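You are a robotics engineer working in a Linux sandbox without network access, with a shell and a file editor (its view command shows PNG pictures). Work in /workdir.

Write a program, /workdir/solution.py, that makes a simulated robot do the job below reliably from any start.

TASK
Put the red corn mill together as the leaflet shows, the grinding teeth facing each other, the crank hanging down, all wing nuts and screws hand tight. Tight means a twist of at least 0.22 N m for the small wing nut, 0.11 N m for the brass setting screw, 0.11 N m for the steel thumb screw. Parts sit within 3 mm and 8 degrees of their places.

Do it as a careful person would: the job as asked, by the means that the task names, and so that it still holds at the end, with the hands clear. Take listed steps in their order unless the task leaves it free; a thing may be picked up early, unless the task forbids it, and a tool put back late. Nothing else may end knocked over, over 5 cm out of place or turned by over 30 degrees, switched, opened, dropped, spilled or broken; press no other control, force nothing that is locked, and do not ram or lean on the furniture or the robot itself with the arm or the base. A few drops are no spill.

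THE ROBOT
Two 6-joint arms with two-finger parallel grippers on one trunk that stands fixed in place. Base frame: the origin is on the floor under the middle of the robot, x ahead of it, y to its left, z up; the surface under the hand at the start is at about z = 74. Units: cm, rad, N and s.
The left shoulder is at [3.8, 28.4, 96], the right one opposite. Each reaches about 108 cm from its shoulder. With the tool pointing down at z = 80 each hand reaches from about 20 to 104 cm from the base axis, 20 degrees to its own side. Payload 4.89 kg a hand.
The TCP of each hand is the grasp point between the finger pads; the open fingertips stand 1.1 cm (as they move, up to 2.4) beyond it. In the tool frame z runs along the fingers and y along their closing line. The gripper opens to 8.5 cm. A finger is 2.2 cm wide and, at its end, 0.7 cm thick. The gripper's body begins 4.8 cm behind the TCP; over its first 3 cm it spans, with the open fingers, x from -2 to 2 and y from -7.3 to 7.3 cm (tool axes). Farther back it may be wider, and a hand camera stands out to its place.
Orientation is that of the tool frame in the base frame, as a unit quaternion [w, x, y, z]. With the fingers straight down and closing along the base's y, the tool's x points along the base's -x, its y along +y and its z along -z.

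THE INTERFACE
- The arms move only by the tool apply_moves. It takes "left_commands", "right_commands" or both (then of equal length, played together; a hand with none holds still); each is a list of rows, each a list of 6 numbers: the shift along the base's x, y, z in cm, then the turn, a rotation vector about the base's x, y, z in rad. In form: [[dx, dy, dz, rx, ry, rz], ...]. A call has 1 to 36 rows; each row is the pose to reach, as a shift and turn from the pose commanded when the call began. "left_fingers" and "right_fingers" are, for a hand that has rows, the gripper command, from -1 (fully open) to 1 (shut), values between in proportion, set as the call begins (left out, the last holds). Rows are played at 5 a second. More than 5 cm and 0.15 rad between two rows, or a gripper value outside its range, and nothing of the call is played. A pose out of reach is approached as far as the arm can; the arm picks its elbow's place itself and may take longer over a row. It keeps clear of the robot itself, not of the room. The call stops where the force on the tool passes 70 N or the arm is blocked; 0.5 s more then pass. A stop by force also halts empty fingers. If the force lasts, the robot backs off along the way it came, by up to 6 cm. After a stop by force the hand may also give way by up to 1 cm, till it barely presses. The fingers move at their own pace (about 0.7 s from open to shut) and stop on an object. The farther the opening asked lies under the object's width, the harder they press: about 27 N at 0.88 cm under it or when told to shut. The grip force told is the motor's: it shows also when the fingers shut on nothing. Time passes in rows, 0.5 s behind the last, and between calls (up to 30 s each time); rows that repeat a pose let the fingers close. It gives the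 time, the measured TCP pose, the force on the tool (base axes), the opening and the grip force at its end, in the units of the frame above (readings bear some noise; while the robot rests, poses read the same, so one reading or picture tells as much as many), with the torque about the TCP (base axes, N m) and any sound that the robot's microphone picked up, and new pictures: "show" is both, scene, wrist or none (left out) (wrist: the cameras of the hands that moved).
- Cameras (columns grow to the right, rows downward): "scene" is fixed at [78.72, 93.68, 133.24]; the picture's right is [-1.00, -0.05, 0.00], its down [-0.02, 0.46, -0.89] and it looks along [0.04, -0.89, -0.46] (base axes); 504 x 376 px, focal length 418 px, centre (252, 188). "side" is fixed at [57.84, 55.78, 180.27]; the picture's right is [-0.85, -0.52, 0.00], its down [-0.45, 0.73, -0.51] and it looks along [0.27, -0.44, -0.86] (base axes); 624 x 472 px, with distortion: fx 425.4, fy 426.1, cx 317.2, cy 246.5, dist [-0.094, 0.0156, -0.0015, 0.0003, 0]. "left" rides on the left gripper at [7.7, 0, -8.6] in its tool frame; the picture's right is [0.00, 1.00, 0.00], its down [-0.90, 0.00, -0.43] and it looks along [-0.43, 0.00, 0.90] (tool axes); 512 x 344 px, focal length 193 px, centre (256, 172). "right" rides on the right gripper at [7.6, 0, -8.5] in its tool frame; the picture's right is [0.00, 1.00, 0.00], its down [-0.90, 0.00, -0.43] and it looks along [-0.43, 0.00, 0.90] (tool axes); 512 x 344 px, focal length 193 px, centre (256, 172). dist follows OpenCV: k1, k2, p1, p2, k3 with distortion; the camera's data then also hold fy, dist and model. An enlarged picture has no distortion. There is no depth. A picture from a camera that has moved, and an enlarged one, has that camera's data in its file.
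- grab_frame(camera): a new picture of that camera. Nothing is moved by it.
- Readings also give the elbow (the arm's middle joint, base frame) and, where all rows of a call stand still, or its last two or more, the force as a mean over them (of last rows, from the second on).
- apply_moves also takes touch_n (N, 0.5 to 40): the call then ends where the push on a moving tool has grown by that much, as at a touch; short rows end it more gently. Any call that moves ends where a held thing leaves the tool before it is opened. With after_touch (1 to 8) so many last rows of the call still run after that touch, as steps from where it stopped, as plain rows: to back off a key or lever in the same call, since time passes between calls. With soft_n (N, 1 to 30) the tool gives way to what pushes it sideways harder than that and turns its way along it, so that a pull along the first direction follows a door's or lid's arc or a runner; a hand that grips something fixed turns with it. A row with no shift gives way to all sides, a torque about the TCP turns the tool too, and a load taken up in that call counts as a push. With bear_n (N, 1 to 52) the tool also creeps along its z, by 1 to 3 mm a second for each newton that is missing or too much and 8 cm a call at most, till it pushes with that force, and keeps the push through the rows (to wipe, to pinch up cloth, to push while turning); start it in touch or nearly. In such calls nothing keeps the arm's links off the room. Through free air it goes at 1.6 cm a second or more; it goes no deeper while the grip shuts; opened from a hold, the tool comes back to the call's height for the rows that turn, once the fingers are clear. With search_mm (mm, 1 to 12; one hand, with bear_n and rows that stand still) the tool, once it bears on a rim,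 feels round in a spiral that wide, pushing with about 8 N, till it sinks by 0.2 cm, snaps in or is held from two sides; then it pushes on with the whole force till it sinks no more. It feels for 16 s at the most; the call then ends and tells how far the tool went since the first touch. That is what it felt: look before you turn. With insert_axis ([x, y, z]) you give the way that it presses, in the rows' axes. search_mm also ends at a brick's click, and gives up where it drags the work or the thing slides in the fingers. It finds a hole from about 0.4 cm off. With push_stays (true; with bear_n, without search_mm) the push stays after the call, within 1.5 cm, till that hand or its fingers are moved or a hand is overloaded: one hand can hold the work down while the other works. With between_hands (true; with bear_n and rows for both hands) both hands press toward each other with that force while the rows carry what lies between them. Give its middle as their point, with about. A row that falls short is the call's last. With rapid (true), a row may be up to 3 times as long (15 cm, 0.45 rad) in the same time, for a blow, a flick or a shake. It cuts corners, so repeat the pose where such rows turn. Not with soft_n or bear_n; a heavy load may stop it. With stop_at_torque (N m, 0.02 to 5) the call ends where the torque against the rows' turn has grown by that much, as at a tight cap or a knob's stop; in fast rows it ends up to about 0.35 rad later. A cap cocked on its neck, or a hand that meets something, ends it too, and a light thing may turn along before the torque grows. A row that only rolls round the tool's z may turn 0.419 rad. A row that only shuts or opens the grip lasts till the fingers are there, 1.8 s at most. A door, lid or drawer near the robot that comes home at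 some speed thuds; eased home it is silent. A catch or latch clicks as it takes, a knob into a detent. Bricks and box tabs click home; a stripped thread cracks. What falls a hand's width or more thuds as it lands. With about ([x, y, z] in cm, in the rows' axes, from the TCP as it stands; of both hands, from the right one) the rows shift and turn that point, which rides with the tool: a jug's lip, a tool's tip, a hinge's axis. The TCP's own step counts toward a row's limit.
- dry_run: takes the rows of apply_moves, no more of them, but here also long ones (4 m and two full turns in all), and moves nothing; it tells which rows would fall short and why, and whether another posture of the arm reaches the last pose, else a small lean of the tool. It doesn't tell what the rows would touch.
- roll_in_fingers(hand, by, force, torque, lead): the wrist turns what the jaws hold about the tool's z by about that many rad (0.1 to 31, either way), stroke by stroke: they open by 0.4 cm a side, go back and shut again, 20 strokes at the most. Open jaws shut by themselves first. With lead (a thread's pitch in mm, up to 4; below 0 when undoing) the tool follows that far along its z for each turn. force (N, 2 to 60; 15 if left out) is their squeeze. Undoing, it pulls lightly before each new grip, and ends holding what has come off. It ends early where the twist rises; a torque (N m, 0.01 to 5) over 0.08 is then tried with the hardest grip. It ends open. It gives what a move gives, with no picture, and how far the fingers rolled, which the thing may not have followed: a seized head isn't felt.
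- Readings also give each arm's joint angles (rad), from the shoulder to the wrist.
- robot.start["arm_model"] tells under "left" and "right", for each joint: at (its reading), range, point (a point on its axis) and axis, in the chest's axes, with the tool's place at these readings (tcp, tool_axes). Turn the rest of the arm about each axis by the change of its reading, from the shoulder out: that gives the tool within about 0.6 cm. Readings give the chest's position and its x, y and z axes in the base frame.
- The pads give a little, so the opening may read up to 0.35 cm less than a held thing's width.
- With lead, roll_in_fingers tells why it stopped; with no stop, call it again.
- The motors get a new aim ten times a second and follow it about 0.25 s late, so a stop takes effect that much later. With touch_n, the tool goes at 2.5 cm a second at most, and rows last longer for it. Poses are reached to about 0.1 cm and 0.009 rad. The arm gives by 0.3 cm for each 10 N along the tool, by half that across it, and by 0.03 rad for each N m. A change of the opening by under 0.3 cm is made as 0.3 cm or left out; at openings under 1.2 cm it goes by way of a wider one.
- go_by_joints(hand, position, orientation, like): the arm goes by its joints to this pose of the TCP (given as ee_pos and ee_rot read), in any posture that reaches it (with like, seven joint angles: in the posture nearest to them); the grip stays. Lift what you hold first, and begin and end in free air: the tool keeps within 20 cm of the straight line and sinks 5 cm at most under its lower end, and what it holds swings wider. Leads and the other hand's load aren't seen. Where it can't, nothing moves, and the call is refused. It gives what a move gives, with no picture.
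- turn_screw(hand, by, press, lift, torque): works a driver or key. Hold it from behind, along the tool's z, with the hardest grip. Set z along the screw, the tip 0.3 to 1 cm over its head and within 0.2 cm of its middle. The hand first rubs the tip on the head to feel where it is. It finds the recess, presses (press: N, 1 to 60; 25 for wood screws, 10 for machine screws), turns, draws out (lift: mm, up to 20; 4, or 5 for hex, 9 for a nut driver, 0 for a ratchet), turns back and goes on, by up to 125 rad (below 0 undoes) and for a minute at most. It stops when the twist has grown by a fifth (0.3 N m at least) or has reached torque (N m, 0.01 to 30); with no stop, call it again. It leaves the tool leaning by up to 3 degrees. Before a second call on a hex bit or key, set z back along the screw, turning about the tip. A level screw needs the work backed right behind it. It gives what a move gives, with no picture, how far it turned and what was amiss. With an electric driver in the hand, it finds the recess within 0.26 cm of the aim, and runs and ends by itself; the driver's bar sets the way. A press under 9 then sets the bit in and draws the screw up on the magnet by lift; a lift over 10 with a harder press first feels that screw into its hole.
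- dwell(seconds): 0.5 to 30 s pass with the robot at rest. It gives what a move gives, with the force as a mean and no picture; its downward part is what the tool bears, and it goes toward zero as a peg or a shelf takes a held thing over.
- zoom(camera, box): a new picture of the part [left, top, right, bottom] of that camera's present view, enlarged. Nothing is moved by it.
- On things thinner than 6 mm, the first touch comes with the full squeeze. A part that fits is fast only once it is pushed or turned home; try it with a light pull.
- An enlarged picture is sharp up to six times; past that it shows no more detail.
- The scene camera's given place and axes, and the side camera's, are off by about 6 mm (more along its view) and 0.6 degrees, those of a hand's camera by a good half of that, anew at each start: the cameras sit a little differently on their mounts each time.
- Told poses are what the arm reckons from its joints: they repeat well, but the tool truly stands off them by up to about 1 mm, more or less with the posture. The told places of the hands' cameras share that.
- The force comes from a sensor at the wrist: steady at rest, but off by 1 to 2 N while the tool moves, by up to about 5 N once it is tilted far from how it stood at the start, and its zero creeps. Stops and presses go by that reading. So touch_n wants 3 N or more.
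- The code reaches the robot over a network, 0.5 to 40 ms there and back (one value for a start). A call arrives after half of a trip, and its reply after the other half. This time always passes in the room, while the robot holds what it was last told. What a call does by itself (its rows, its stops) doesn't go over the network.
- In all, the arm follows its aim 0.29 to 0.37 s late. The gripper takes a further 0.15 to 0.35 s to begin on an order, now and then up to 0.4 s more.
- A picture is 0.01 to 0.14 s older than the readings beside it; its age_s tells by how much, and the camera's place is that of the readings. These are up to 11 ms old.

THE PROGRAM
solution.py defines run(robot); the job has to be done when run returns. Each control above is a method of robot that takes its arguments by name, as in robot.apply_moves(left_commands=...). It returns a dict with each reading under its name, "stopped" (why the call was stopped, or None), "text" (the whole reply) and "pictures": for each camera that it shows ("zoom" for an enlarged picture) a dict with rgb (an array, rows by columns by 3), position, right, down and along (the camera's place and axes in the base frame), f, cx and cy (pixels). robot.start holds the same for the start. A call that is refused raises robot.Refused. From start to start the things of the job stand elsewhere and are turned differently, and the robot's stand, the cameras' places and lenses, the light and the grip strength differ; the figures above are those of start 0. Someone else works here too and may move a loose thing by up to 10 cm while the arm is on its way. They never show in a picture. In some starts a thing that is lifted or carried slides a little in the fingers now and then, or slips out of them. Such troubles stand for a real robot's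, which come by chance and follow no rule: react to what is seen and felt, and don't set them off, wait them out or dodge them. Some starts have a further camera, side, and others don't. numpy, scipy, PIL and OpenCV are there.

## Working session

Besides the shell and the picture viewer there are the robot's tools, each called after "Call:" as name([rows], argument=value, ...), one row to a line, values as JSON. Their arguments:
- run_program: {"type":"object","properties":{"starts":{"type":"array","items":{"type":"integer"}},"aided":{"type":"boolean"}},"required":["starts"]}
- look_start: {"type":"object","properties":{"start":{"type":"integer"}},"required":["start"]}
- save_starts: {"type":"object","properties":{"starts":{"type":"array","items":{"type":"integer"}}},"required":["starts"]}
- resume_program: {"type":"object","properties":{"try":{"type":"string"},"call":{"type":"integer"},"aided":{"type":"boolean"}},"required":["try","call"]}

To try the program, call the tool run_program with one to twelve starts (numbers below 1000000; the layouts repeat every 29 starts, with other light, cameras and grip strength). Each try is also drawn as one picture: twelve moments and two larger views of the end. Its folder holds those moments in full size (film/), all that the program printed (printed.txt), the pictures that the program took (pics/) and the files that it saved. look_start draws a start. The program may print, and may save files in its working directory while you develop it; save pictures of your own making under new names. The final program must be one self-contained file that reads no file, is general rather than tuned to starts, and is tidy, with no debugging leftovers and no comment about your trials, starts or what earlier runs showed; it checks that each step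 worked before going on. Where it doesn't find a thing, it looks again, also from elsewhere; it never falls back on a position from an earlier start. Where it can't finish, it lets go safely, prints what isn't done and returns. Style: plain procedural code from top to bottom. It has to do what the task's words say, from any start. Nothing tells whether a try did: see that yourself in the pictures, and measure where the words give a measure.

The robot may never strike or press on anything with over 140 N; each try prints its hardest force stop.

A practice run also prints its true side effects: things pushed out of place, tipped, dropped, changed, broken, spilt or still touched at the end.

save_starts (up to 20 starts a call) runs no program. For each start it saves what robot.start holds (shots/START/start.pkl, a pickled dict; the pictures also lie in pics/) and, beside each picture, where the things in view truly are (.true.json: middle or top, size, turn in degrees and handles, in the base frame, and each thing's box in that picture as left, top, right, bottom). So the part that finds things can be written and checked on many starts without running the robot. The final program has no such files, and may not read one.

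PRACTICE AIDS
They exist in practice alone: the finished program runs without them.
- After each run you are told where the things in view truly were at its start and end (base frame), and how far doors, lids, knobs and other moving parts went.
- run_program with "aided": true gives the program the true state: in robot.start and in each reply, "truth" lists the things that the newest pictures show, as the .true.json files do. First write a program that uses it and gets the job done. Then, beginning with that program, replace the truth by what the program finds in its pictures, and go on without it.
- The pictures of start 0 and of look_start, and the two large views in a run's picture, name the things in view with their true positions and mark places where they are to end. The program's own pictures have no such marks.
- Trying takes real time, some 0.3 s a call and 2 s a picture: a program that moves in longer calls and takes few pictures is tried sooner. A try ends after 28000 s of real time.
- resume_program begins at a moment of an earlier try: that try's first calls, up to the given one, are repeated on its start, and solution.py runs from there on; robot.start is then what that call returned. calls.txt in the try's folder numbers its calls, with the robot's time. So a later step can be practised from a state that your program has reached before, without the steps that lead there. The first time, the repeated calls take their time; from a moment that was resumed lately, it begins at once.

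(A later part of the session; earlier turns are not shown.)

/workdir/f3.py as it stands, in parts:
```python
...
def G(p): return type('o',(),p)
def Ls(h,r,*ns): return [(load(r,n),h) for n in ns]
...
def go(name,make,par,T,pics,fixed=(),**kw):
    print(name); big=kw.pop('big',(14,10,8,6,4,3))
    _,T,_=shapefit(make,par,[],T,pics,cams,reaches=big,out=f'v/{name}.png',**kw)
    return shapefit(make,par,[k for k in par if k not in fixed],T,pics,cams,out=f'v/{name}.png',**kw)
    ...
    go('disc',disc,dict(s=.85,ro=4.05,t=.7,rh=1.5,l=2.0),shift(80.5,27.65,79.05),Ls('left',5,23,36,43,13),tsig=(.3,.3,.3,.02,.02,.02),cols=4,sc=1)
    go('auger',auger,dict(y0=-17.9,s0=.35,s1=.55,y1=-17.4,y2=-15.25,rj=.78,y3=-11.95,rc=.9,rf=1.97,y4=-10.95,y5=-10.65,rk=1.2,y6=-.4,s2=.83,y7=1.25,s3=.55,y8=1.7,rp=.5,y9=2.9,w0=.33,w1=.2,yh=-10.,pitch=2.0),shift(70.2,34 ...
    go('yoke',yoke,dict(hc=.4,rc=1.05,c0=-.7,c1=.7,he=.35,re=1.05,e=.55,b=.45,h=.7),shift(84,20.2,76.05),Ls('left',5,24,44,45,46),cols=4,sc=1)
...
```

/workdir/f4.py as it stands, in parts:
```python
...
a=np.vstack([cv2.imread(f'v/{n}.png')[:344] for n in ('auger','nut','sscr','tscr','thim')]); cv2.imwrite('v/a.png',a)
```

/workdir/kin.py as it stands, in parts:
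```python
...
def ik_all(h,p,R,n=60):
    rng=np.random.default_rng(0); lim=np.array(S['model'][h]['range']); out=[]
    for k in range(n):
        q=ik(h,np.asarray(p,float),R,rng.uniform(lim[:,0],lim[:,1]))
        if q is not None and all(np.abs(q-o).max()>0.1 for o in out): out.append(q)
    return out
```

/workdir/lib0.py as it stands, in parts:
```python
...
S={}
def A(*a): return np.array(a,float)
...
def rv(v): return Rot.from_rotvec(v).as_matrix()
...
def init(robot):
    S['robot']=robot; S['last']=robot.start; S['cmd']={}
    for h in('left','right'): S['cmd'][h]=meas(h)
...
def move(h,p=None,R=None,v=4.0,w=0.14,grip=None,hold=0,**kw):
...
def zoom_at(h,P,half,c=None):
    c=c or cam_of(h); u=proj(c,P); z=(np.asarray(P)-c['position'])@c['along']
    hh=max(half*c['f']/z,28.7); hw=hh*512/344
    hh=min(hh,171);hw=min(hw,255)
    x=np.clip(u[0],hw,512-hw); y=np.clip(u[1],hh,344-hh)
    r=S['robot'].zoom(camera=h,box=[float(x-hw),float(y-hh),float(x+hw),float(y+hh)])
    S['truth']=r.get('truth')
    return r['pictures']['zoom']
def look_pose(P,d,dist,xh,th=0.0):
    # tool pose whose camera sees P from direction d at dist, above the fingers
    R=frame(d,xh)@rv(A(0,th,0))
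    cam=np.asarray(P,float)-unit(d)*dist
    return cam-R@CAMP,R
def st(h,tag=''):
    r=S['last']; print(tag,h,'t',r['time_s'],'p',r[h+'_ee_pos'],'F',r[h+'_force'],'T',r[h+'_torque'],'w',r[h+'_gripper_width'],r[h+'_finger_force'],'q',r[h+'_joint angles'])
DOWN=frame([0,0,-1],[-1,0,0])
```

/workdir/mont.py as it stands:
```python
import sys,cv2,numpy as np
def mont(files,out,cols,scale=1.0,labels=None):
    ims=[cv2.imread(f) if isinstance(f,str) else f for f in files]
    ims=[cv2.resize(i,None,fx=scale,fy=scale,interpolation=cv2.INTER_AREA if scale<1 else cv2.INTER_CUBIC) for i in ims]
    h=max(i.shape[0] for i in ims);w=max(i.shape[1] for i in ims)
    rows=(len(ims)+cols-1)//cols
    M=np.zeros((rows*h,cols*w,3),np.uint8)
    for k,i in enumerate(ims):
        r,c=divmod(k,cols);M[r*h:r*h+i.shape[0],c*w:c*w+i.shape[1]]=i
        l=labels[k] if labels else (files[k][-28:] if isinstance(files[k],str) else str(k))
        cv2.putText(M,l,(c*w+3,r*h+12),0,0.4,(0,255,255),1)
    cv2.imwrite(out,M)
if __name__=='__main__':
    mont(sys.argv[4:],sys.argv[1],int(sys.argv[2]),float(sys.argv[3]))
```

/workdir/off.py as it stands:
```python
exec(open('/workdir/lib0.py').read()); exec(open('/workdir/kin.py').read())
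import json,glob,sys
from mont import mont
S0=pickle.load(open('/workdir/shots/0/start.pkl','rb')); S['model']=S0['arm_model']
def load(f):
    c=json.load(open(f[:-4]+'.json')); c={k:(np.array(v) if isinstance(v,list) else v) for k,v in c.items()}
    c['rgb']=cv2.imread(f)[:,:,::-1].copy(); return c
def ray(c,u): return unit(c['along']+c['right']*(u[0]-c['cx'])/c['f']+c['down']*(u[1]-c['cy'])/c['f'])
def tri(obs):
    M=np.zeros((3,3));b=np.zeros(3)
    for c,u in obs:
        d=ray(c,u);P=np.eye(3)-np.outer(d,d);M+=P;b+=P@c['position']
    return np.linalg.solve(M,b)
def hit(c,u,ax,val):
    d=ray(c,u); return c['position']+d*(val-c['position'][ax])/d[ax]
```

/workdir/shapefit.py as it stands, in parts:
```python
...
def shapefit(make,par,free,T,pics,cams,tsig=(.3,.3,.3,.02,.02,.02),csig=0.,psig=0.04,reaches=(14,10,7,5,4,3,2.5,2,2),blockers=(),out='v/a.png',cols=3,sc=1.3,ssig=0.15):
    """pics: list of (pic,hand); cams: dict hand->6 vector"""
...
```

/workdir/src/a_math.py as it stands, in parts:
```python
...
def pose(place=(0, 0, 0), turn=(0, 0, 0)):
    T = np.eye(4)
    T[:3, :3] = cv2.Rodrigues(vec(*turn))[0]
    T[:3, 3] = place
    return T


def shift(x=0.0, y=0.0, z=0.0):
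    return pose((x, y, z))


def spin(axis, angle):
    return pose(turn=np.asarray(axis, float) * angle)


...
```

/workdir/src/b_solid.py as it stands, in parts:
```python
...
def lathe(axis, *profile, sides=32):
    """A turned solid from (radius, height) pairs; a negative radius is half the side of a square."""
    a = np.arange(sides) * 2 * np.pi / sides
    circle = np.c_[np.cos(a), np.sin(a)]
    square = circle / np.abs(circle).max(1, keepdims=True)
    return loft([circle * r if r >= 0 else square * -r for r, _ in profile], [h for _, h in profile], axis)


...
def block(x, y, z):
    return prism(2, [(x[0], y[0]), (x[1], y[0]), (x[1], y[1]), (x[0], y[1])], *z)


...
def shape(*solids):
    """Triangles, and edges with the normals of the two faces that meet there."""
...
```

View /workdir/v/a.png

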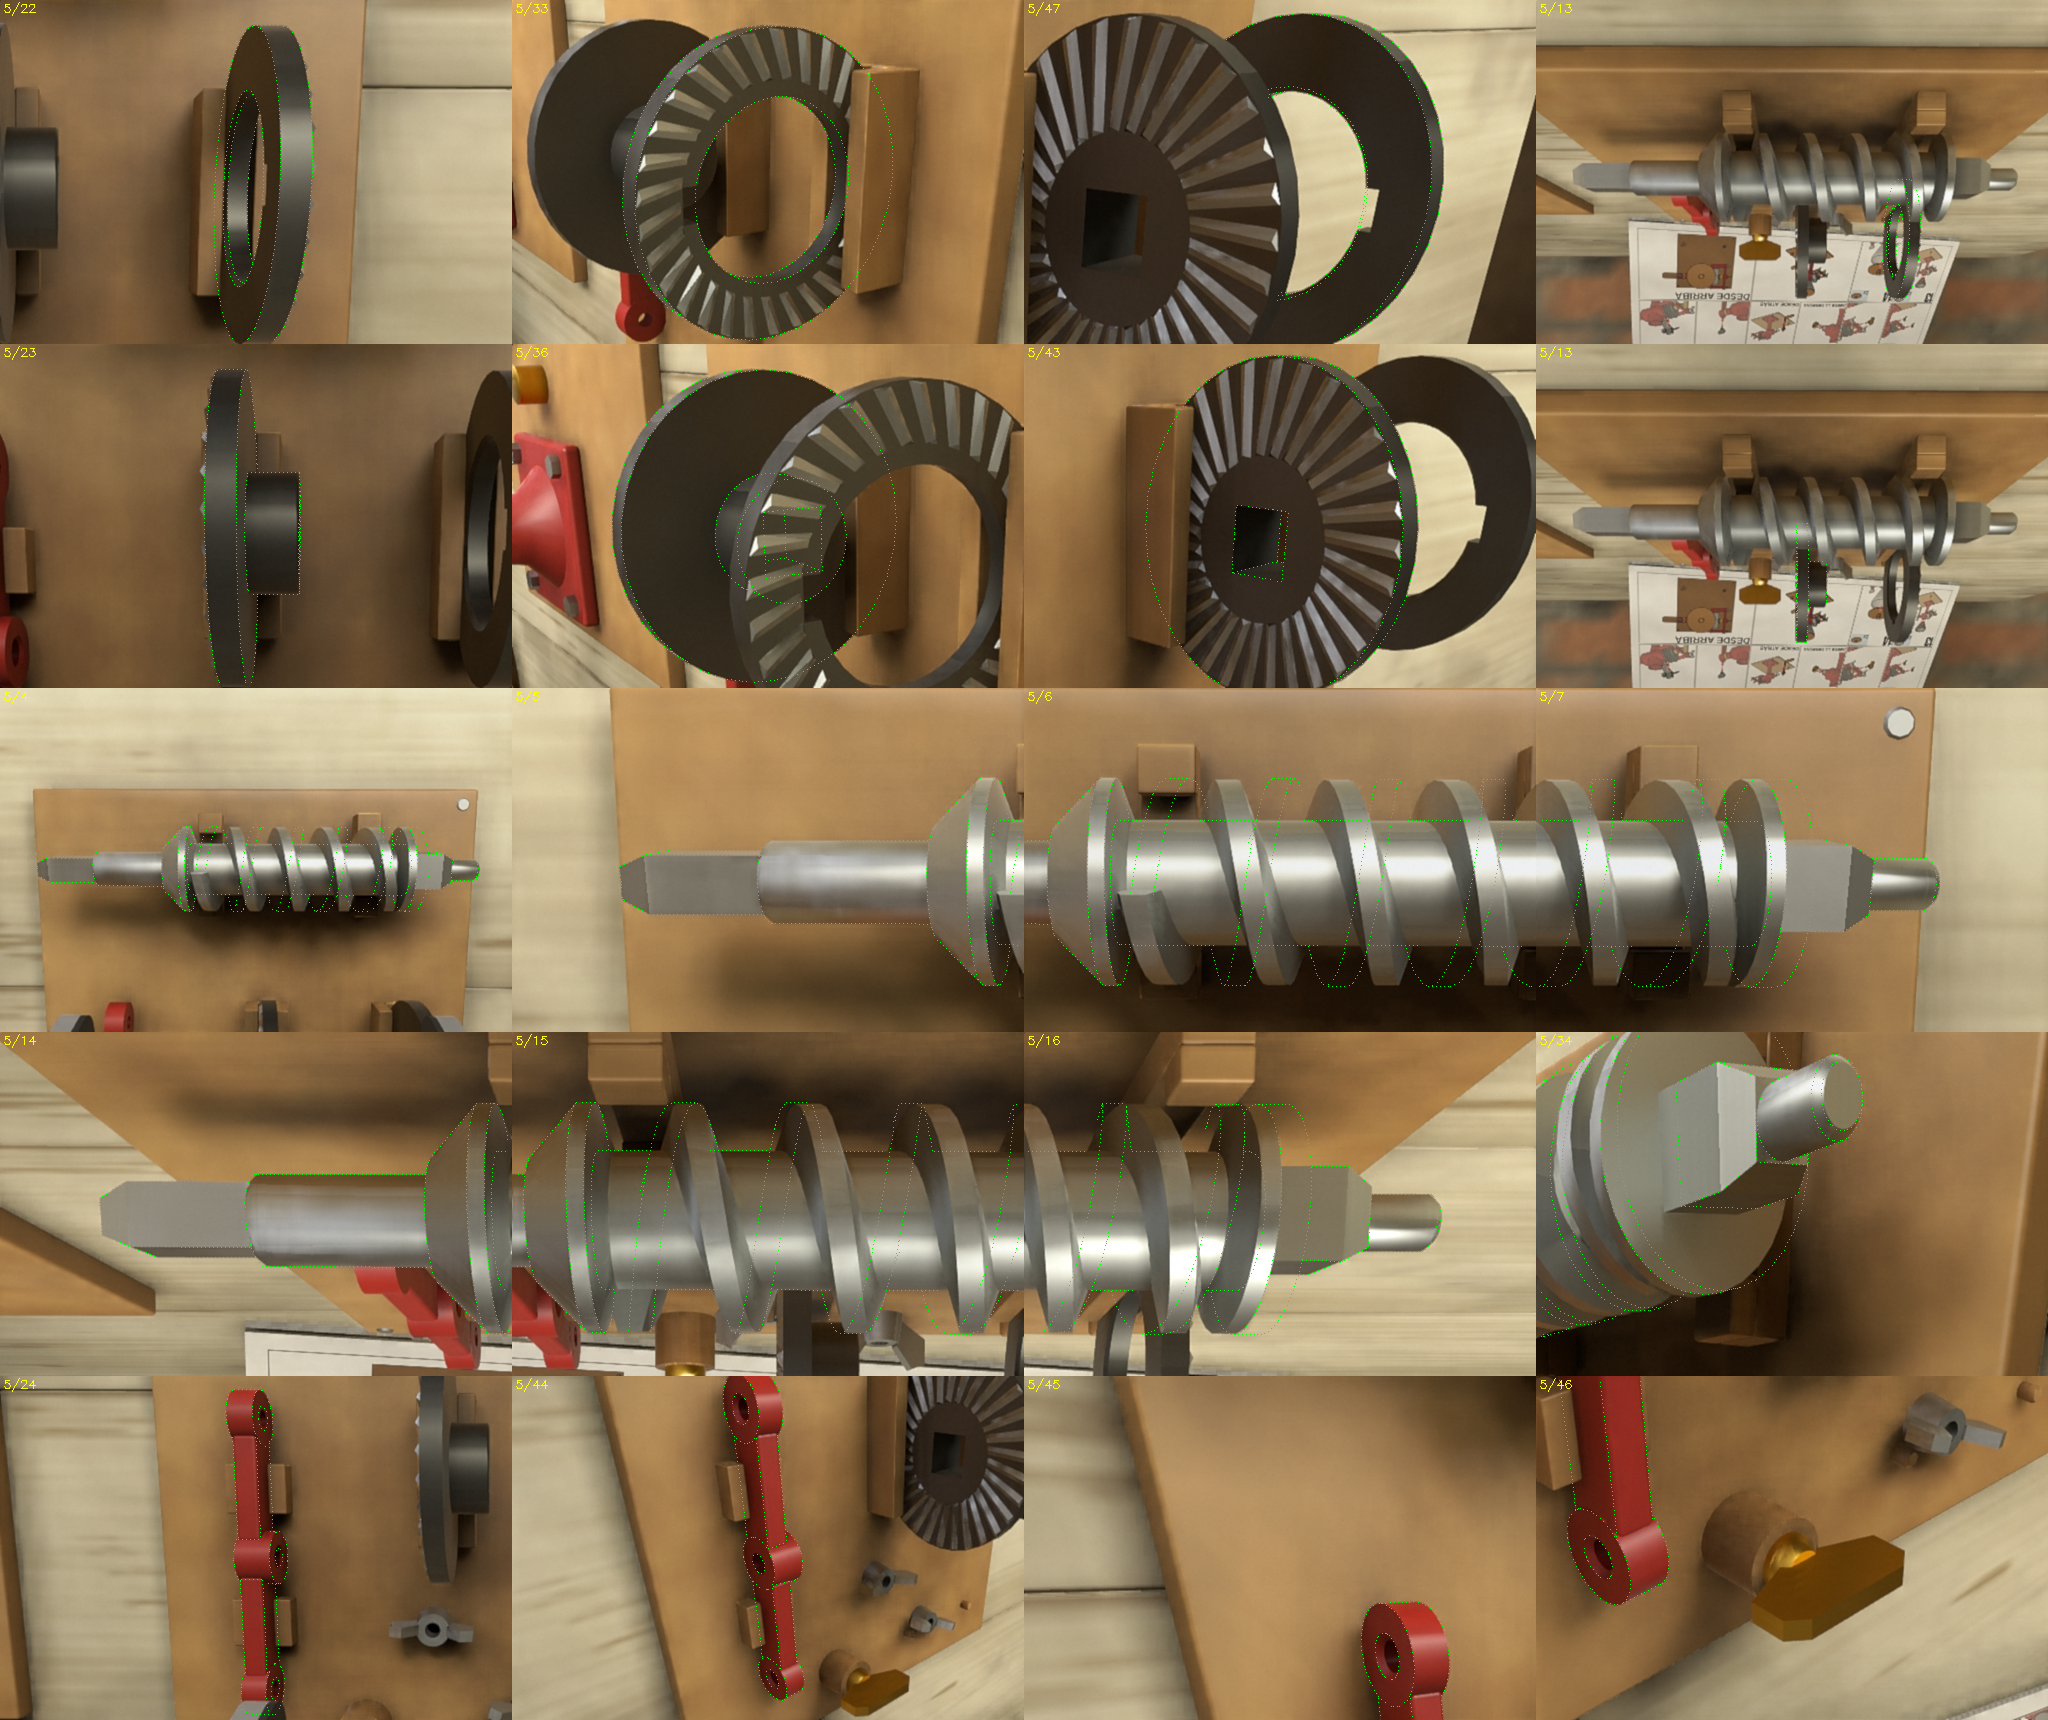

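```bash
cd /workdir; sed -i "s/_,T,_=shapefit(make,par,\[\],T,pics,cams,reaches=big,out=f'v\/{name}.png',\*\*kw)/_,T,_=shapefit(make,par,[],T,pics,cams,out=f'v\/{name}.png',**{**kw,'reaches':big})/" f3.py; sed -i "s/pitch=2.0)/pitch=2.0)/; s/yh=-9.6/yh=-9.8/" f4.py; python3 f4.py | grep -v '^$' && python3 -c "
import cv2; a=cv2.imread('v/a.png'); cv2.imwrite('v/a.png',cv2.resize(a,None,fx=.85,fy=.85,interpolation=cv2.INTER_AREA))"
```

```text
auger
inl [0.82, 0.41, 0.31, 0.38, 0.5, 0.86, 0.43, 0.54]
pose [70.288 34.443 77.812] [-0.001  0.095 -0.001]
inl [0.86, 0.45, 0.54, 0.58, 0.6, 0.86, 0.47, 0.63]
y0=-17.348, s0=0.318, s1=0.563, y1=-16.736?, y2=-14.550, rj=0.802, y3=-11.315, rc=1.113, rf=1.989, y4=-10.430, y5=-10.131, rk=1.207, y6=-0.339, s2=0.804, y7=1.558, s3=0.522, y8=2.116, rp=0.499, y9=3.443, w0=0.309, w1=0.169, yh=-9.686, pitch=2.000
pose [70.275 34.364 77.802] [-0.     0.096 -0.   ]
nut
inl [0.24, 0.34, 0.44, 0.68]
pose [90.924 31.3   74.99 ] [0.002 0.001 1.264]
inl [0.87, 0.93, 0.85, 0.82]
h=0.323, r0=0.842, r1=0.699, z=1.004, a0=0.048?, x1=1.701, a1=0.801?, x2=1.700, a2=1.700, x3=1.194, a3=1.901, a4=0.982?, t=0.227
pose [90.97  31.295 75.036] [0.001 0.002 1.26 ]
sscr
inl [0.38, 0.5, 0.44, 0.63]
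pose [91.556 24.233 75.223] [-0.001  0.     1.569]
inl [0.94, 0.88, 0.89, 0.85]
r=0.318?, zc=2.292?, rc=0.473, zc1=2.411?, rc2=0.441?, zc2=2.712?, x0=0.685?, z0=2.275?, x1=1.995, z1=2.795?, z2=3.787?, x3=1.500, z3=4.188?, t=0.280
pose [91.554 24.235 75.058] [-0.     0.001  1.571]
tscr
inl [0.52, 0.19, 0.36, 0.49]
pose [ 70.549 -14.455  75.204] [0.    0.001 1.57 ]
inl [0.9, 0.86, 0.93, 0.9]
r=0.300?, zc=1.800?, rc=0.654, zc1=2.040?, rc2=0.401, zc2=2.458?, x0=0.577?, z0=2.204?, x1=1.400, z1=2.751?, z2=3.753?, x3=0.900, z3=4.163?, t=0.286
pose [ 70.593 -14.463  75.083] [-0.001  0.003  1.572]
thim
inl [0.91, 0.95, 0.98, 0.88]
pose [78.054 -6.638 75.049] [ 0.    -0.002 -0.027]
inl [0.91, 0.94, 0.95, 0.87]
r=0.993, z=1.497, r2=0.784?, z2=1.619
pose [78.048 -6.639 75.068] [ 0.001 -0.003 -0.035]
```

View /workdir/v/a.png

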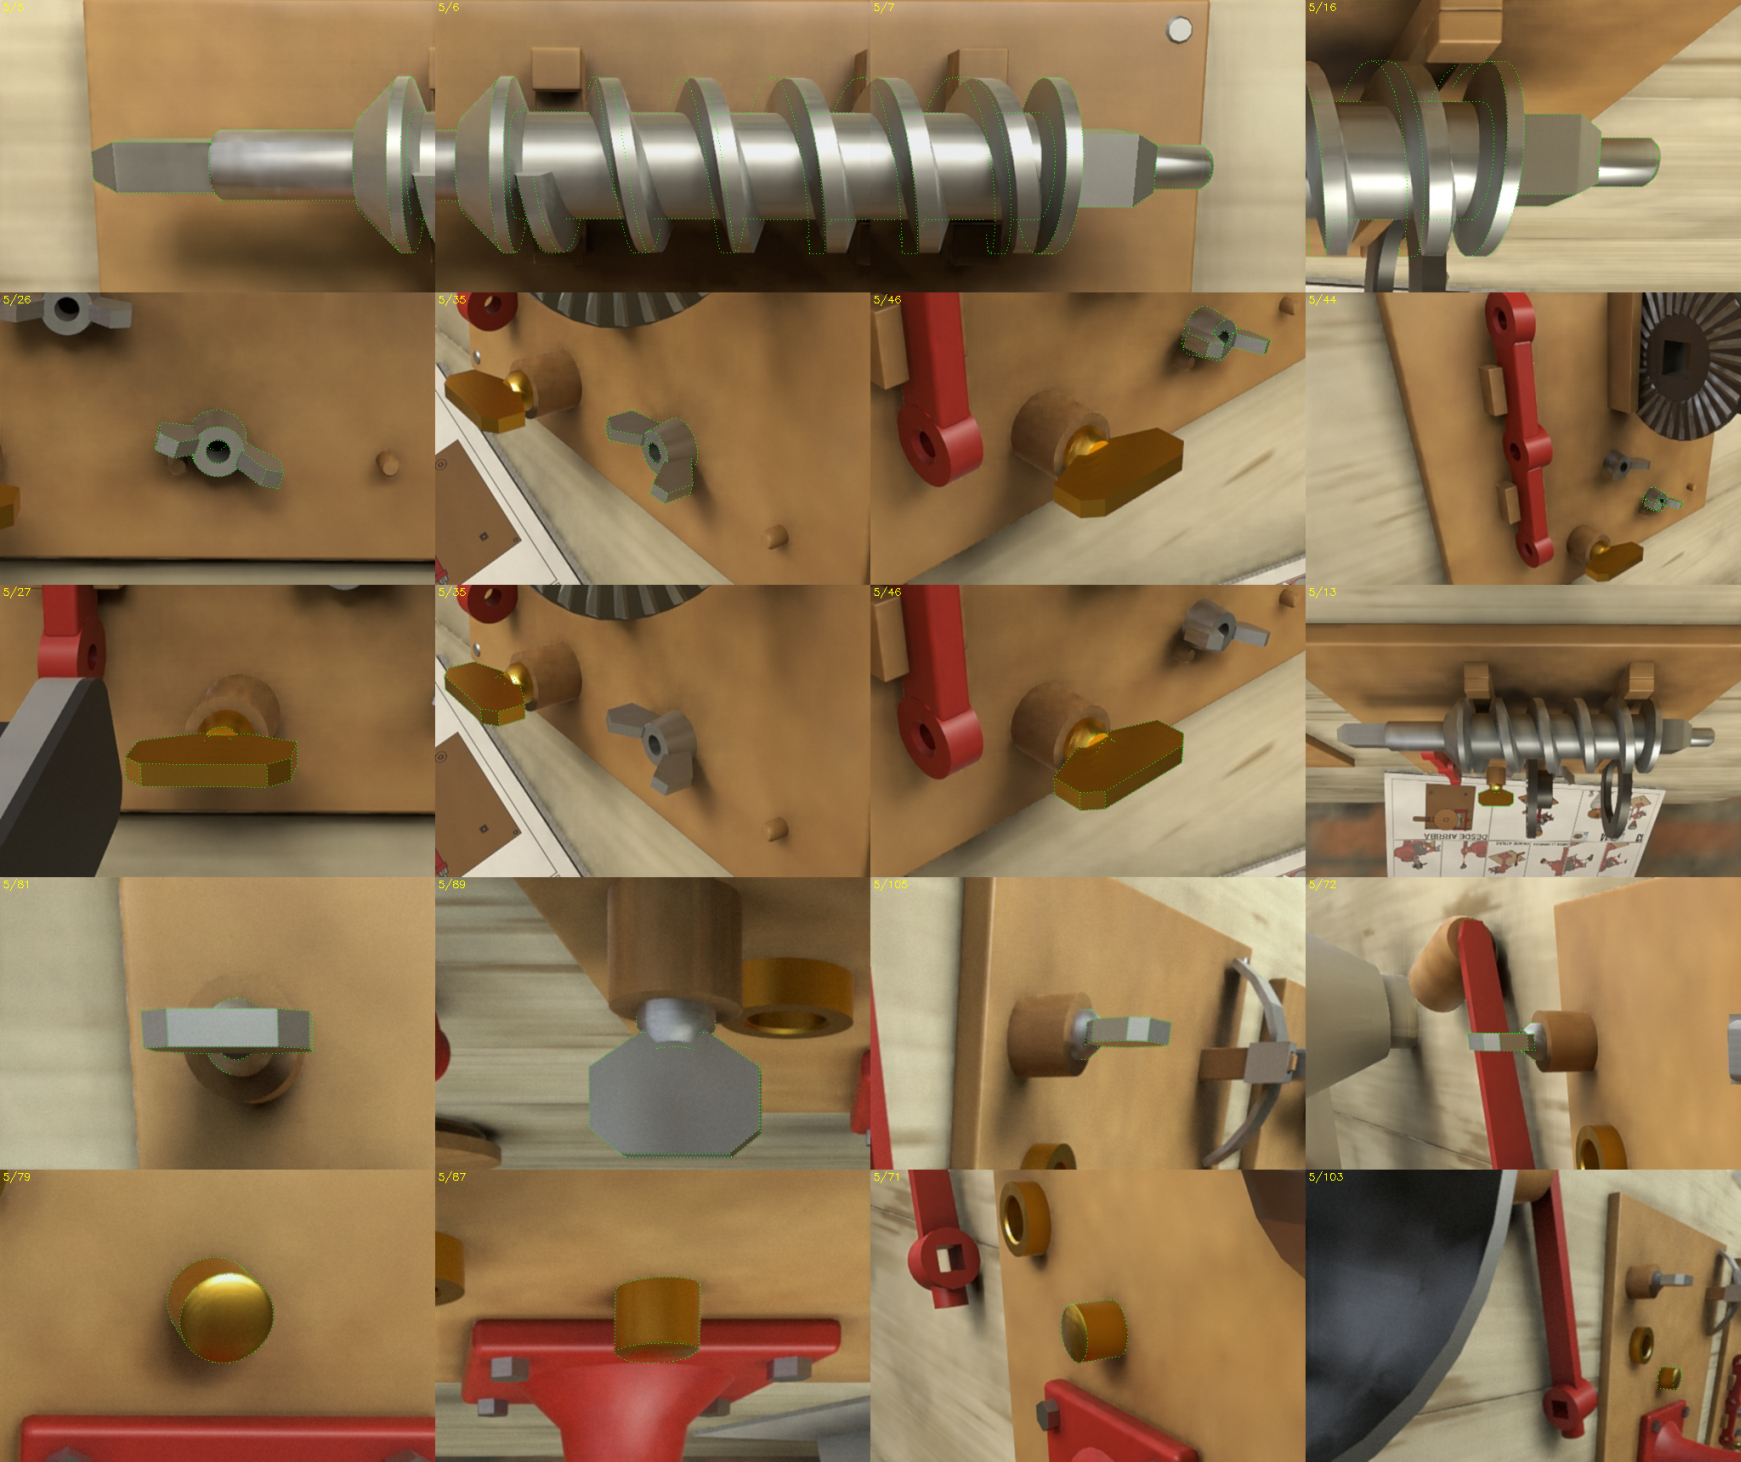

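```bash
cd /workdir; cat > f5.py <<'E'
exec(open('f3.py').read().split("if __name__")[0])
ts=(.3,.3,.3,.02,.02,.02); tz=(.3,.3,.3,.005,.005,.1)
def guard(p):
    g=G(p); a=np.linspace(-g.a,g.a,11)
    sec=np.array([(g.ri,g.y0),(g.ro,g.y0),(g.ro,g.y1),(g.ri,g.y1),(g.ri,g.y0)])
    arch=np.stack([sec[:,0,None]*np.sin(a),sec[:,1,None]+0*a,sec[:,0,None]*np.cos(a)+g.zc],-1).transpose(1,0,2)[:,:4]
    arch=np.concatenate([arch[:1].mean(1,keepdims=True)+0*arch[:1],arch,arch[-1:].mean(1,keepdims=True)+0*arch[:1]])
    sock=lathe(2,(-g.si,0),(-g.so,0),(-g.so,g.h),(-g.si,g.h),(-g.si,0),sides=8)
    web=block((-g.wx,g.wx),(g.so,g.ty0),(g.wz0,g.wz1))
    tab=block((-g.tx,g.tx),(g.ty0,g.ty1),(g.tz0,g.tz1))
    return shape(arch,sock,web,tab)
go('collar',collar,dict(ri=.83,ro=1.35,z=.9,c=.08),pose((74.9,-12.8,75)),Ls('right',5,80,88,89)+Ls('left',5,71),tsig=tz,cols=4,sc=1)
Tc=pose((73.2,-27.7,75.4),(0,0,np.radians(14)))@shift(5.5,3.5,0)@spin(Y,np.pi/2)
go('crank',crank,dict(s=.58,l=.9,r=1.4,rb=.65,zb=2.3,yb=0,w0=.8,w1=.7,za=-12.8,a0=-.35,a1=.35,g0=.9,g1=1.3,gy1=-.9,g2=1.4,gy2=-4.5,g3=1.25,gy3=-7.6,g4=.9,gy4=-8.1,zg=-12),Tc,Ls('right',5,95,96,104,114,97,103)+Ls('left',5,71,72),tsig=(.5,.5,.1,.02,.02,.05),cols=4,sc=1,big=(24,20,14,10,8,6,4,3),ssig=.25)
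go('hopper',hopper,dict(ri=1.9,r=2.2,z1=2.2,r1=2.6,R=6.1,z2=9.8,R2=6.15,z3=10.8,Ri=5.9),pose((69.1,-45,74)),Ls('right',5,112,113,120,103),tsig=tz,cols=4,sc=1,ssig=.3)
go('cover',cover,dict(r0=5.6,z0=.6,R=6.5,z1=1.3,R2=6.2,z2=1.5,rk=1.2,z3=1.6,rk2=1.2,z4=3.8,rk3=.9,z5=4.1),pose((101.1,-34.1,74)),Ls('left',4,26,11,15)+Ls('right',5,113),tsig=tz,cols=4,sc=1,ssig=.3)
a=np.vstack([cv2.imread(f'v/{n}.png') for n in ('collar','crank','hopper','cover')]); cv2.imwrite('v/b.png',cv2.resize(a,None,fx=.85,fy=.85,interpolation=cv2.INTER_AREA))
E
python3 f5.py | grep -v '^$'
```

```text
collar
inl [0.56, 0.53, 0.54, 0.92]
pose [ 74.931 -12.736  75.096] [-0.002 -0.004  0.019]
inl [0.92, 0.87, 0.87, 0.99]
ri=0.827, ro=1.392, z=0.899, c=0.084
pose [ 74.947 -12.757  75.087] [-0.003 -0.003  0.012]
crank
inl [0.43, 0.25, 0.16, 0.36, 0.26, 0.57, 0.43, 0.5]
pose [ 77.907 -22.993  75.397] [-0.181  1.567  0.198]
inl [0.76, 0.79, 0.92, 0.72, 0.8, 0.78, 0.98, 0.76]
s=0.585, l=1.098, r=1.396, rb=0.785, zb=2.189, yb=-0.002, w0=0.894, w1=0.615, za=-12.697?, a0=-0.410, a1=0.385, g0=1.100, g1=1.410, gy1=-1.090?, g2=1.411, gy2=-4.502?, g3=1.408, gy3=-7.415?, g4=0.895?, gy4=-7.920, zg=-11.978
pose [ 77.919 -22.967  75.412] [-0.188  1.564  0.194]
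hopper
inl [0.64, 0.76, 0.68, 0.41]
pose [ 69.153 -45.018  74.068] [-0.003 -0.002  0.005]
inl [0.93, 0.9, 1.0, 0.95]
ri=1.766, r=2.158?, z1=1.734?, r1=2.692, R=6.260?, z2=9.302?, R2=6.141, z3=10.756?, Ri=5.832
pose [ 69.173 -45.022  74.181] [-0.003 -0.003  0.006]
cover
inl [0.72, 0.87, 0.87, 0.1]
pose [101.187 -34.112  74.14 ] [ 0.002 -0.001  0.022]
inl [0.88, 0.89, 0.93, 0.38]
r0=5.449?, z0=0.764?, R=6.471?, z1=1.286?, R2=6.511?, z2=1.493?, rk=1.214?, z3=1.687?, rk2=1.275?, z4=3.778?, rk3=0.964?, z5=4.092?
pose [101.182 -34.045  74.115] [-0.    -0.003  0.012]
```

View /workdir/v/b.png

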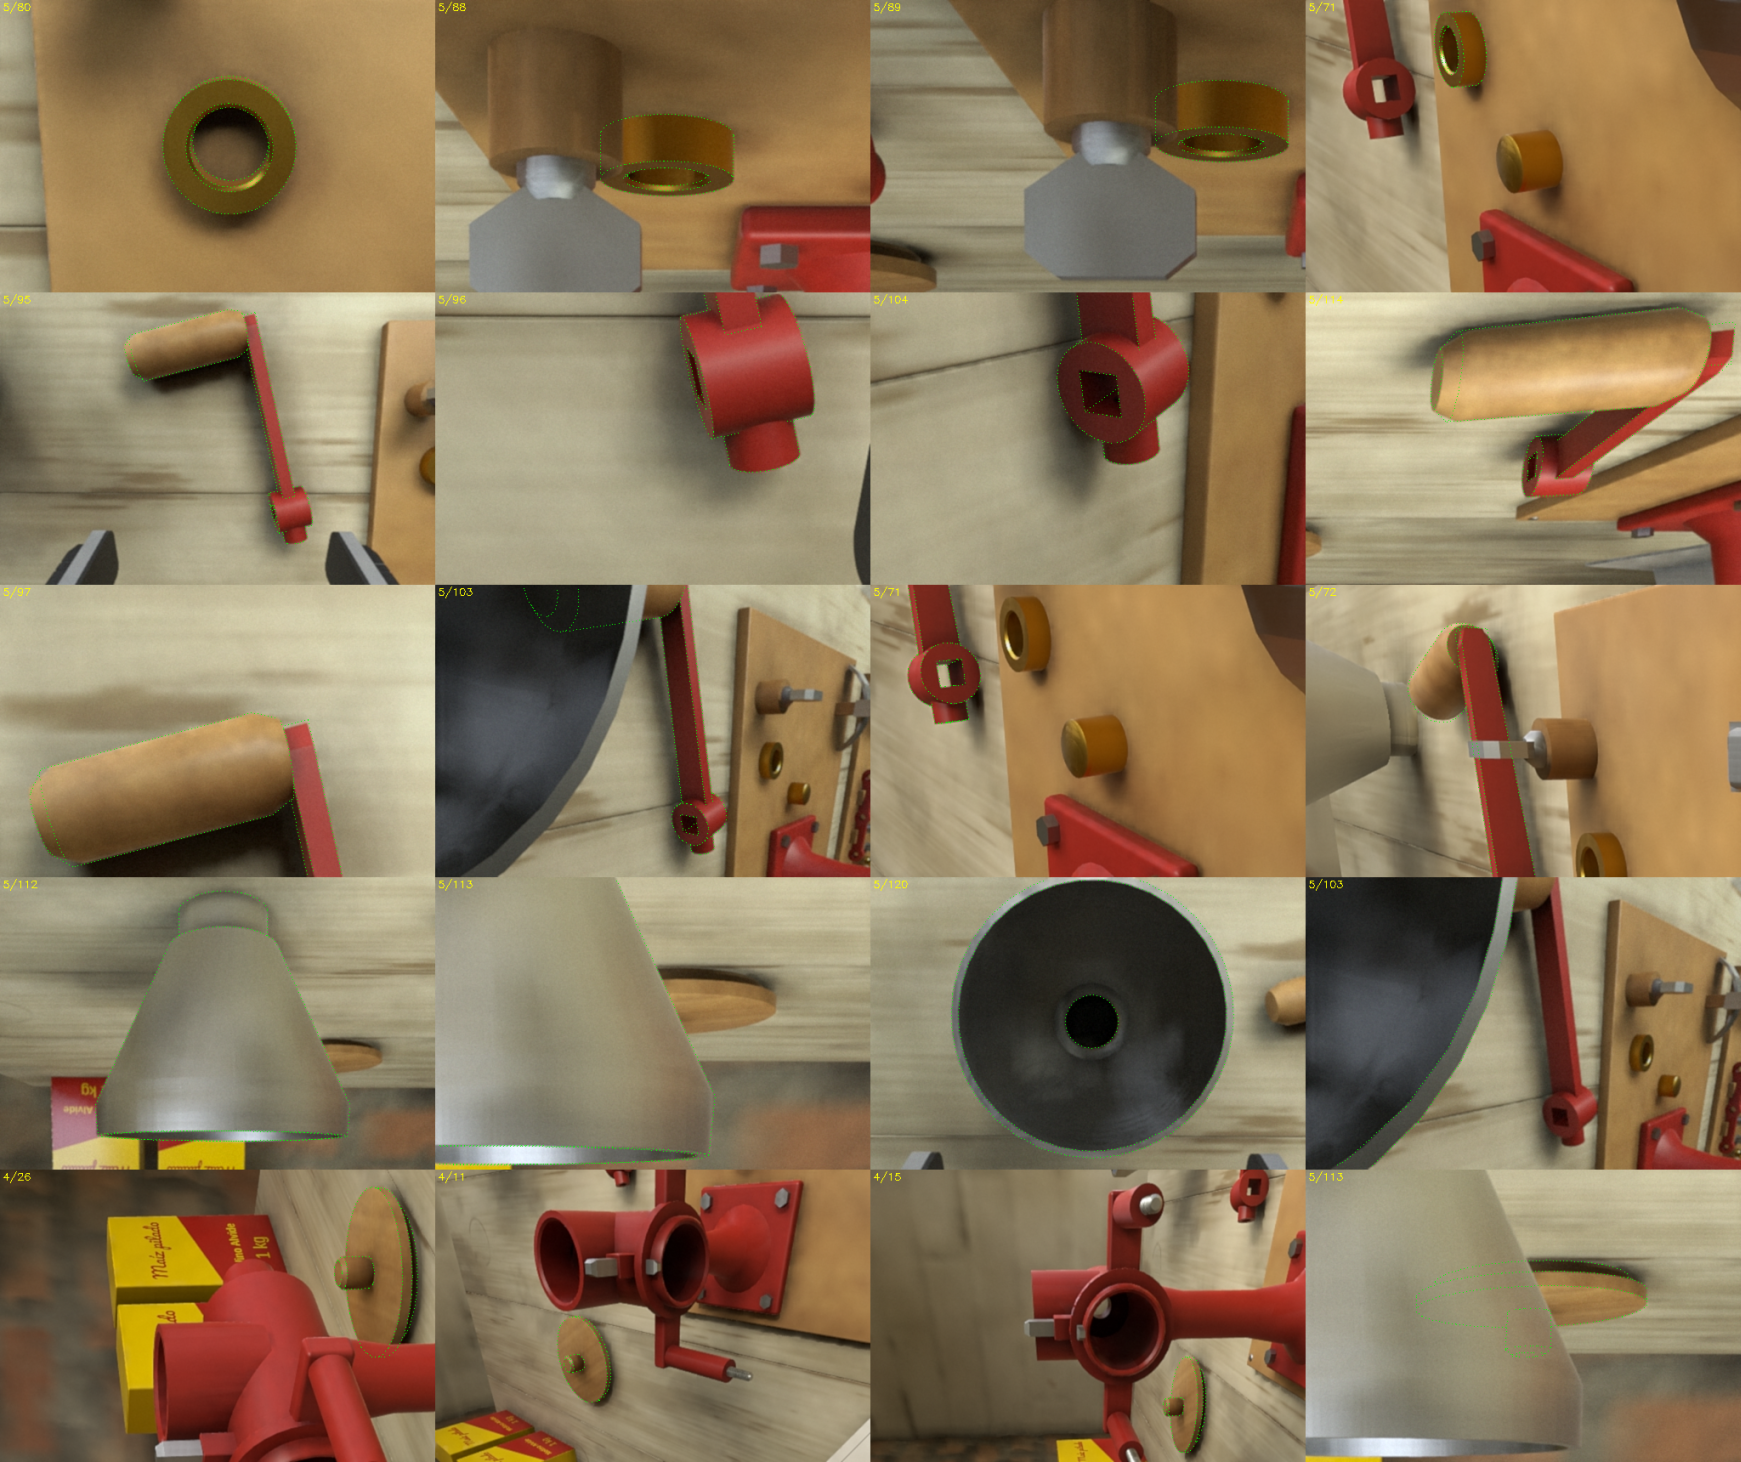

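```bash
cd /workdir
cat > e1.py <<'E'
def view(h,d,dist,xh,th,P,items):
    p,R=look_pose(P,d,dist,xh,th)
    r=move(h,p,R,hold=1); st(h)
    c=S['robot'].grab_frame(camera=h)['pictures'][h]
    for Q,hh in items: zoom_at(h,Q,hh,c)
    return c
G=[70.5,5,77.6]
V=[('left',[0.15,0,-1],22,[-1,0,0],0.3,G,[(G,5)]),
('left',[1,0,-0.2],20,[0,0,-1],0.1,G,[(G,3.5)]),
('left',[0.8,0.5,-0.6],20,[0,0,-1],0.1,G,[(G,4)]),
('left',[0.8,-0.7,-0.4],20,[0,0,-1],0.1,G,[(G,4)]),
]
def run(robot):
    init(robot); S['model']=robot.start['arm_model']
    move('right',[45,-40,112])
    for v in V:
        h=v[0]
        view(*v)
        p=S['cmd'][h][0]; move(h,[min(p[0],60),p[1],max(p[2],98)])
    move('left',[55,12,100],DOWN)
    c=view('right',[0,1,0],28,[-1,0,0],0.2,[53,12,106],[([53,12,106],12)])
    move('left',[55,12,100],rv(A(0,0,-1.5708))@DOWN)
    for g in (-1,0,0.8,1):
        r=move('left',grip=g,hold=5); st('left')
        zoom_at('right',[55,12,104],8,c)
        robot.grab_frame(camera='left')
        robot.zoom(camera='left',box=[140,170,372,326])
    zoom_at('right',[55,12,110],14,c)
    move('left',[55,12,100],DOWN)
    zoom_at('right',[55,12,103],6,c)
E
./mk.sh lib0.py kin.py e1.py
python3 - <<'E'
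exec(open('off.py').read()); exec(open('e1.py').read())
for a in V+[('right',[0,1,0],28,[-1,0,0],0.2,[53,12,106])]:
    p,R=look_pose(a[5],*a[1:5]); print(p,R[:,2],ik_all(a[0],p,R,20)[:2])
E
```

```text
[73.51  5.   89.75] [-0.15  0.   -0.99] [array([0.31, 0.82, 0.  , 1.  , 1.68, 1.52, 0.31])]
[61.3   5.   86.33] [ 0.96  0.   -0.29] [array([0.58, 0.91, 0.  , 1.97, 4.1 , 2.12, 0.19]), array([ 0.58,  0.59,  0.  ,  1.79,  0.46, -2.12, -2.95])]
[65.9   2.12 89.06] [ 0.67  0.42 -0.62] [array([0.65, 0.73, 0.  , 1.63, 2.78, 2.4 , 1.02]), array([ 0.65,  1.02,  0.  ,  0.81, -0.89, -2.4 , -2.12])]
[64.73 10.05 87.7 ] [ 0.67 -0.59 -0.44] [array([ 0.1 ,  0.73,  0.  ,  2.14,  3.9 ,  1.02, -0.31]), array([ 0.1 ,  0.49,  0.  ,  1.82,  0.19, -1.02,  2.83])]
[ 58.8  -6.1 106. ] [-0.2   0.98  0.  ] [array([-0.02,  0.82,  0.  ,  1.59,  3.98, -0.22,  1.57]), array([-0.02,  0.54,  0.  ,  1.47,  0.44,  0.22, -1.57])]
```

Call:
run_program(starts=[0], aided=true)

```text
start 0: the program ran to its end; ended at 39 s after 41 calls; force stops 0; side effects: none; picture: runs/006_start0/film.png
truly, at the start (base frame, cm): notched grinding ring middle [80.5, 34.9, 79.0], turned 90.0 degrees; feed auger middle [70.2, 27.4, 77.8], turned 0.0 degrees; hubbed grinding disc middle [80.5, 28.6, 79.1], turned 90.0 degrees; brass thrust thimble middle [78.0, -6.7, 75.8], turned -76.0 degrees; bridge yoke middle [84.0, 20.2, 76.1], turned 91.0 degrees; brass shaft collar middle [74.9, -12.8, 75.4], turned -56.0 degrees; mill crank middle [73.2, -27.7, 75.4], turned -76.0 degrees; arched plate guard middle [70.5, 5.0, 77.6], turned -90.0 degrees; funnel hopper middle [69.1, -45.0, 79.4], turned -95.0 degrees; wooden hopper cover middle [101.1, -34.1, 76.0], turned -60.0 degrees; small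 wing nut middle [87.0, 27.2, 75.9], turned -93.0 degrees; small wing nut middle [90.9, 31.3, 75.9], turned -108.0 degrees; brass setting screw middle [91.5, 24.2, 77.2], turned -90.0 degrees; steel thumb screw middle [70.5, -14.5, 77.2], turned -90.0 degrees
truly, at the end (base frame, cm): notched grinding ring middle [80.5, 34.9, 79.0], turned 90.0 degrees; feed auger middle [70.2, 27.4, 77.8], turned 0.0 degrees; hubbed grinding disc middle [80.5, 28.6, 79.1], turned 90.0 degrees; brass thrust thimble middle [78.0, -6.7, 75.8], turned -76.0 degrees; bridge yoke middle [84.0, 20.2, 76.1], turned 91.0 degrees; brass shaft collar middle [74.9, -12.8, 75.4], turned -56.0 degrees; mill crank middle [73.2, -27.7, 75.4], turned -76.0 degrees; arched plate guard middle [70.5, 5.0, 77.6], turned -90.0 degrees; funnel hopper middle [69.1, -45.0, 79.4], turned -95.0 degrees; wooden hopper cover middle [101.1, -34.1, 76.0], turned -60.0 degrees; small wing nut middle [87.0, 27.2, 75.9], turned -93.0 degrees; small wing nut middle [90.9, 31.3, 75.9], turned -108.0 degrees; brass setting screw middle [91.5, 24.2, 77.2], turned -90.0 degrees; steel thumb screw middle [70.5, -14.5, 77.2], turned -90.0 degrees
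 left t 4.5 p [73.49, 5.02, 89.74] F [-0.2, 0.1, -0.1] T [0.0, -0.03, 0.0] w 8.5 0.1 q [0.311, 0.824, 0.0, 1.002, 1.682, 1.522, 0.307]
 left t 9.1 p [61.3, 4.97, 86.35] F [1.6, -0.8, 1.3] T [0.03, 0.23, 0.12] w 8.5 0.0 q [0.578, 0.916, 0.0, 1.967, 4.107, 2.121, 0.188]
 left t 12.3 p [65.87, 2.08, 89.07] F [0.8, -1.1, 0.1] T [0.06, 0.06, 0.2] w 8.5 0.2 q [0.649, 0.728, 0.0, 1.628, 2.775, 2.396, 1.026]
 left t 16.4 p [64.72, 10.01, 87.72] F [1.7, -0.1, 1.0] T [0.11, 0.24, -0.17] w 8.5 0.0 q [0.101, 0.73, 0.0, 2.143, 3.897, 1.026, -0.305]
 right t 23.7 p [58.82, -6.11, 106.05] F [0.2, -0.3, -0.4] T [-0.04, 0.06, 0.03] w 8.5 0.0 q [-0.023, 0.536, 0.0, 1.47, 0.44, 0.22, -1.564]
 left t 28.6 p [54.97, 11.94, 100.03] F [0.0, 0.2, 0.0] T [-0.05, -0.01, 0.01] w 8.5 0.1 q [0.314, 0.213, 0.0, 1.705, 1.92, 1.571, -1.253]
 left t 31.4 p [54.97, 11.94, 100.03] F [-0.1, 0.3, 0.1] T [-0.06, -0.02, 0.01] w 4.23 0.0 q [0.314, 0.213, 0.0, 1.705, 1.92, 1.571, -1.253]
 left t 33.9 p [54.97, 11.94, 100.04] F [0.1, 0.0, 0.2] T [-0.02, 0.01, 0.01] w 0.91 0.2 q [0.314, 0.213, 0.0, 1.705, 1.92, 1.571, -1.253]
 left t 36.3 p [54.97, 11.94, 100.04] F [-0.1, 0.3, -0.2] T [-0.05, -0.02, 0.01] w 0.0 21.3 q [0.314, 0.213, 0.0, 1.705, 1.92, 1.571, -1.253]
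```

```bash
cd /workdir; python3 mont.py v/a.png 4 0.9 $(ls runs/006_start0/pics/*.png | grep -v 000_ | grep zoom); ls runs/006_start0/pics/*.png | xargs -n1 basename | tr '\n' ' '
```

```text
000_left.png 000_right.png 000_scene.png 000_side.png 003_left.png 004_zoom.png 008_left.png 009_zoom.png 013_left.png 014_zoom.png 017_left.png 018_zoom.png 024_right.png 025_zoom.png 028_zoom.png 029_left.png 031_zoom.png 033_zoom.png 034_left.png 035_zoom.png 038_zoom.png 039_left.png 040_zoom.png 042_zoom.png 043_left.png 044_zoom.png 045_zoom.png 048_zoom.png 
```

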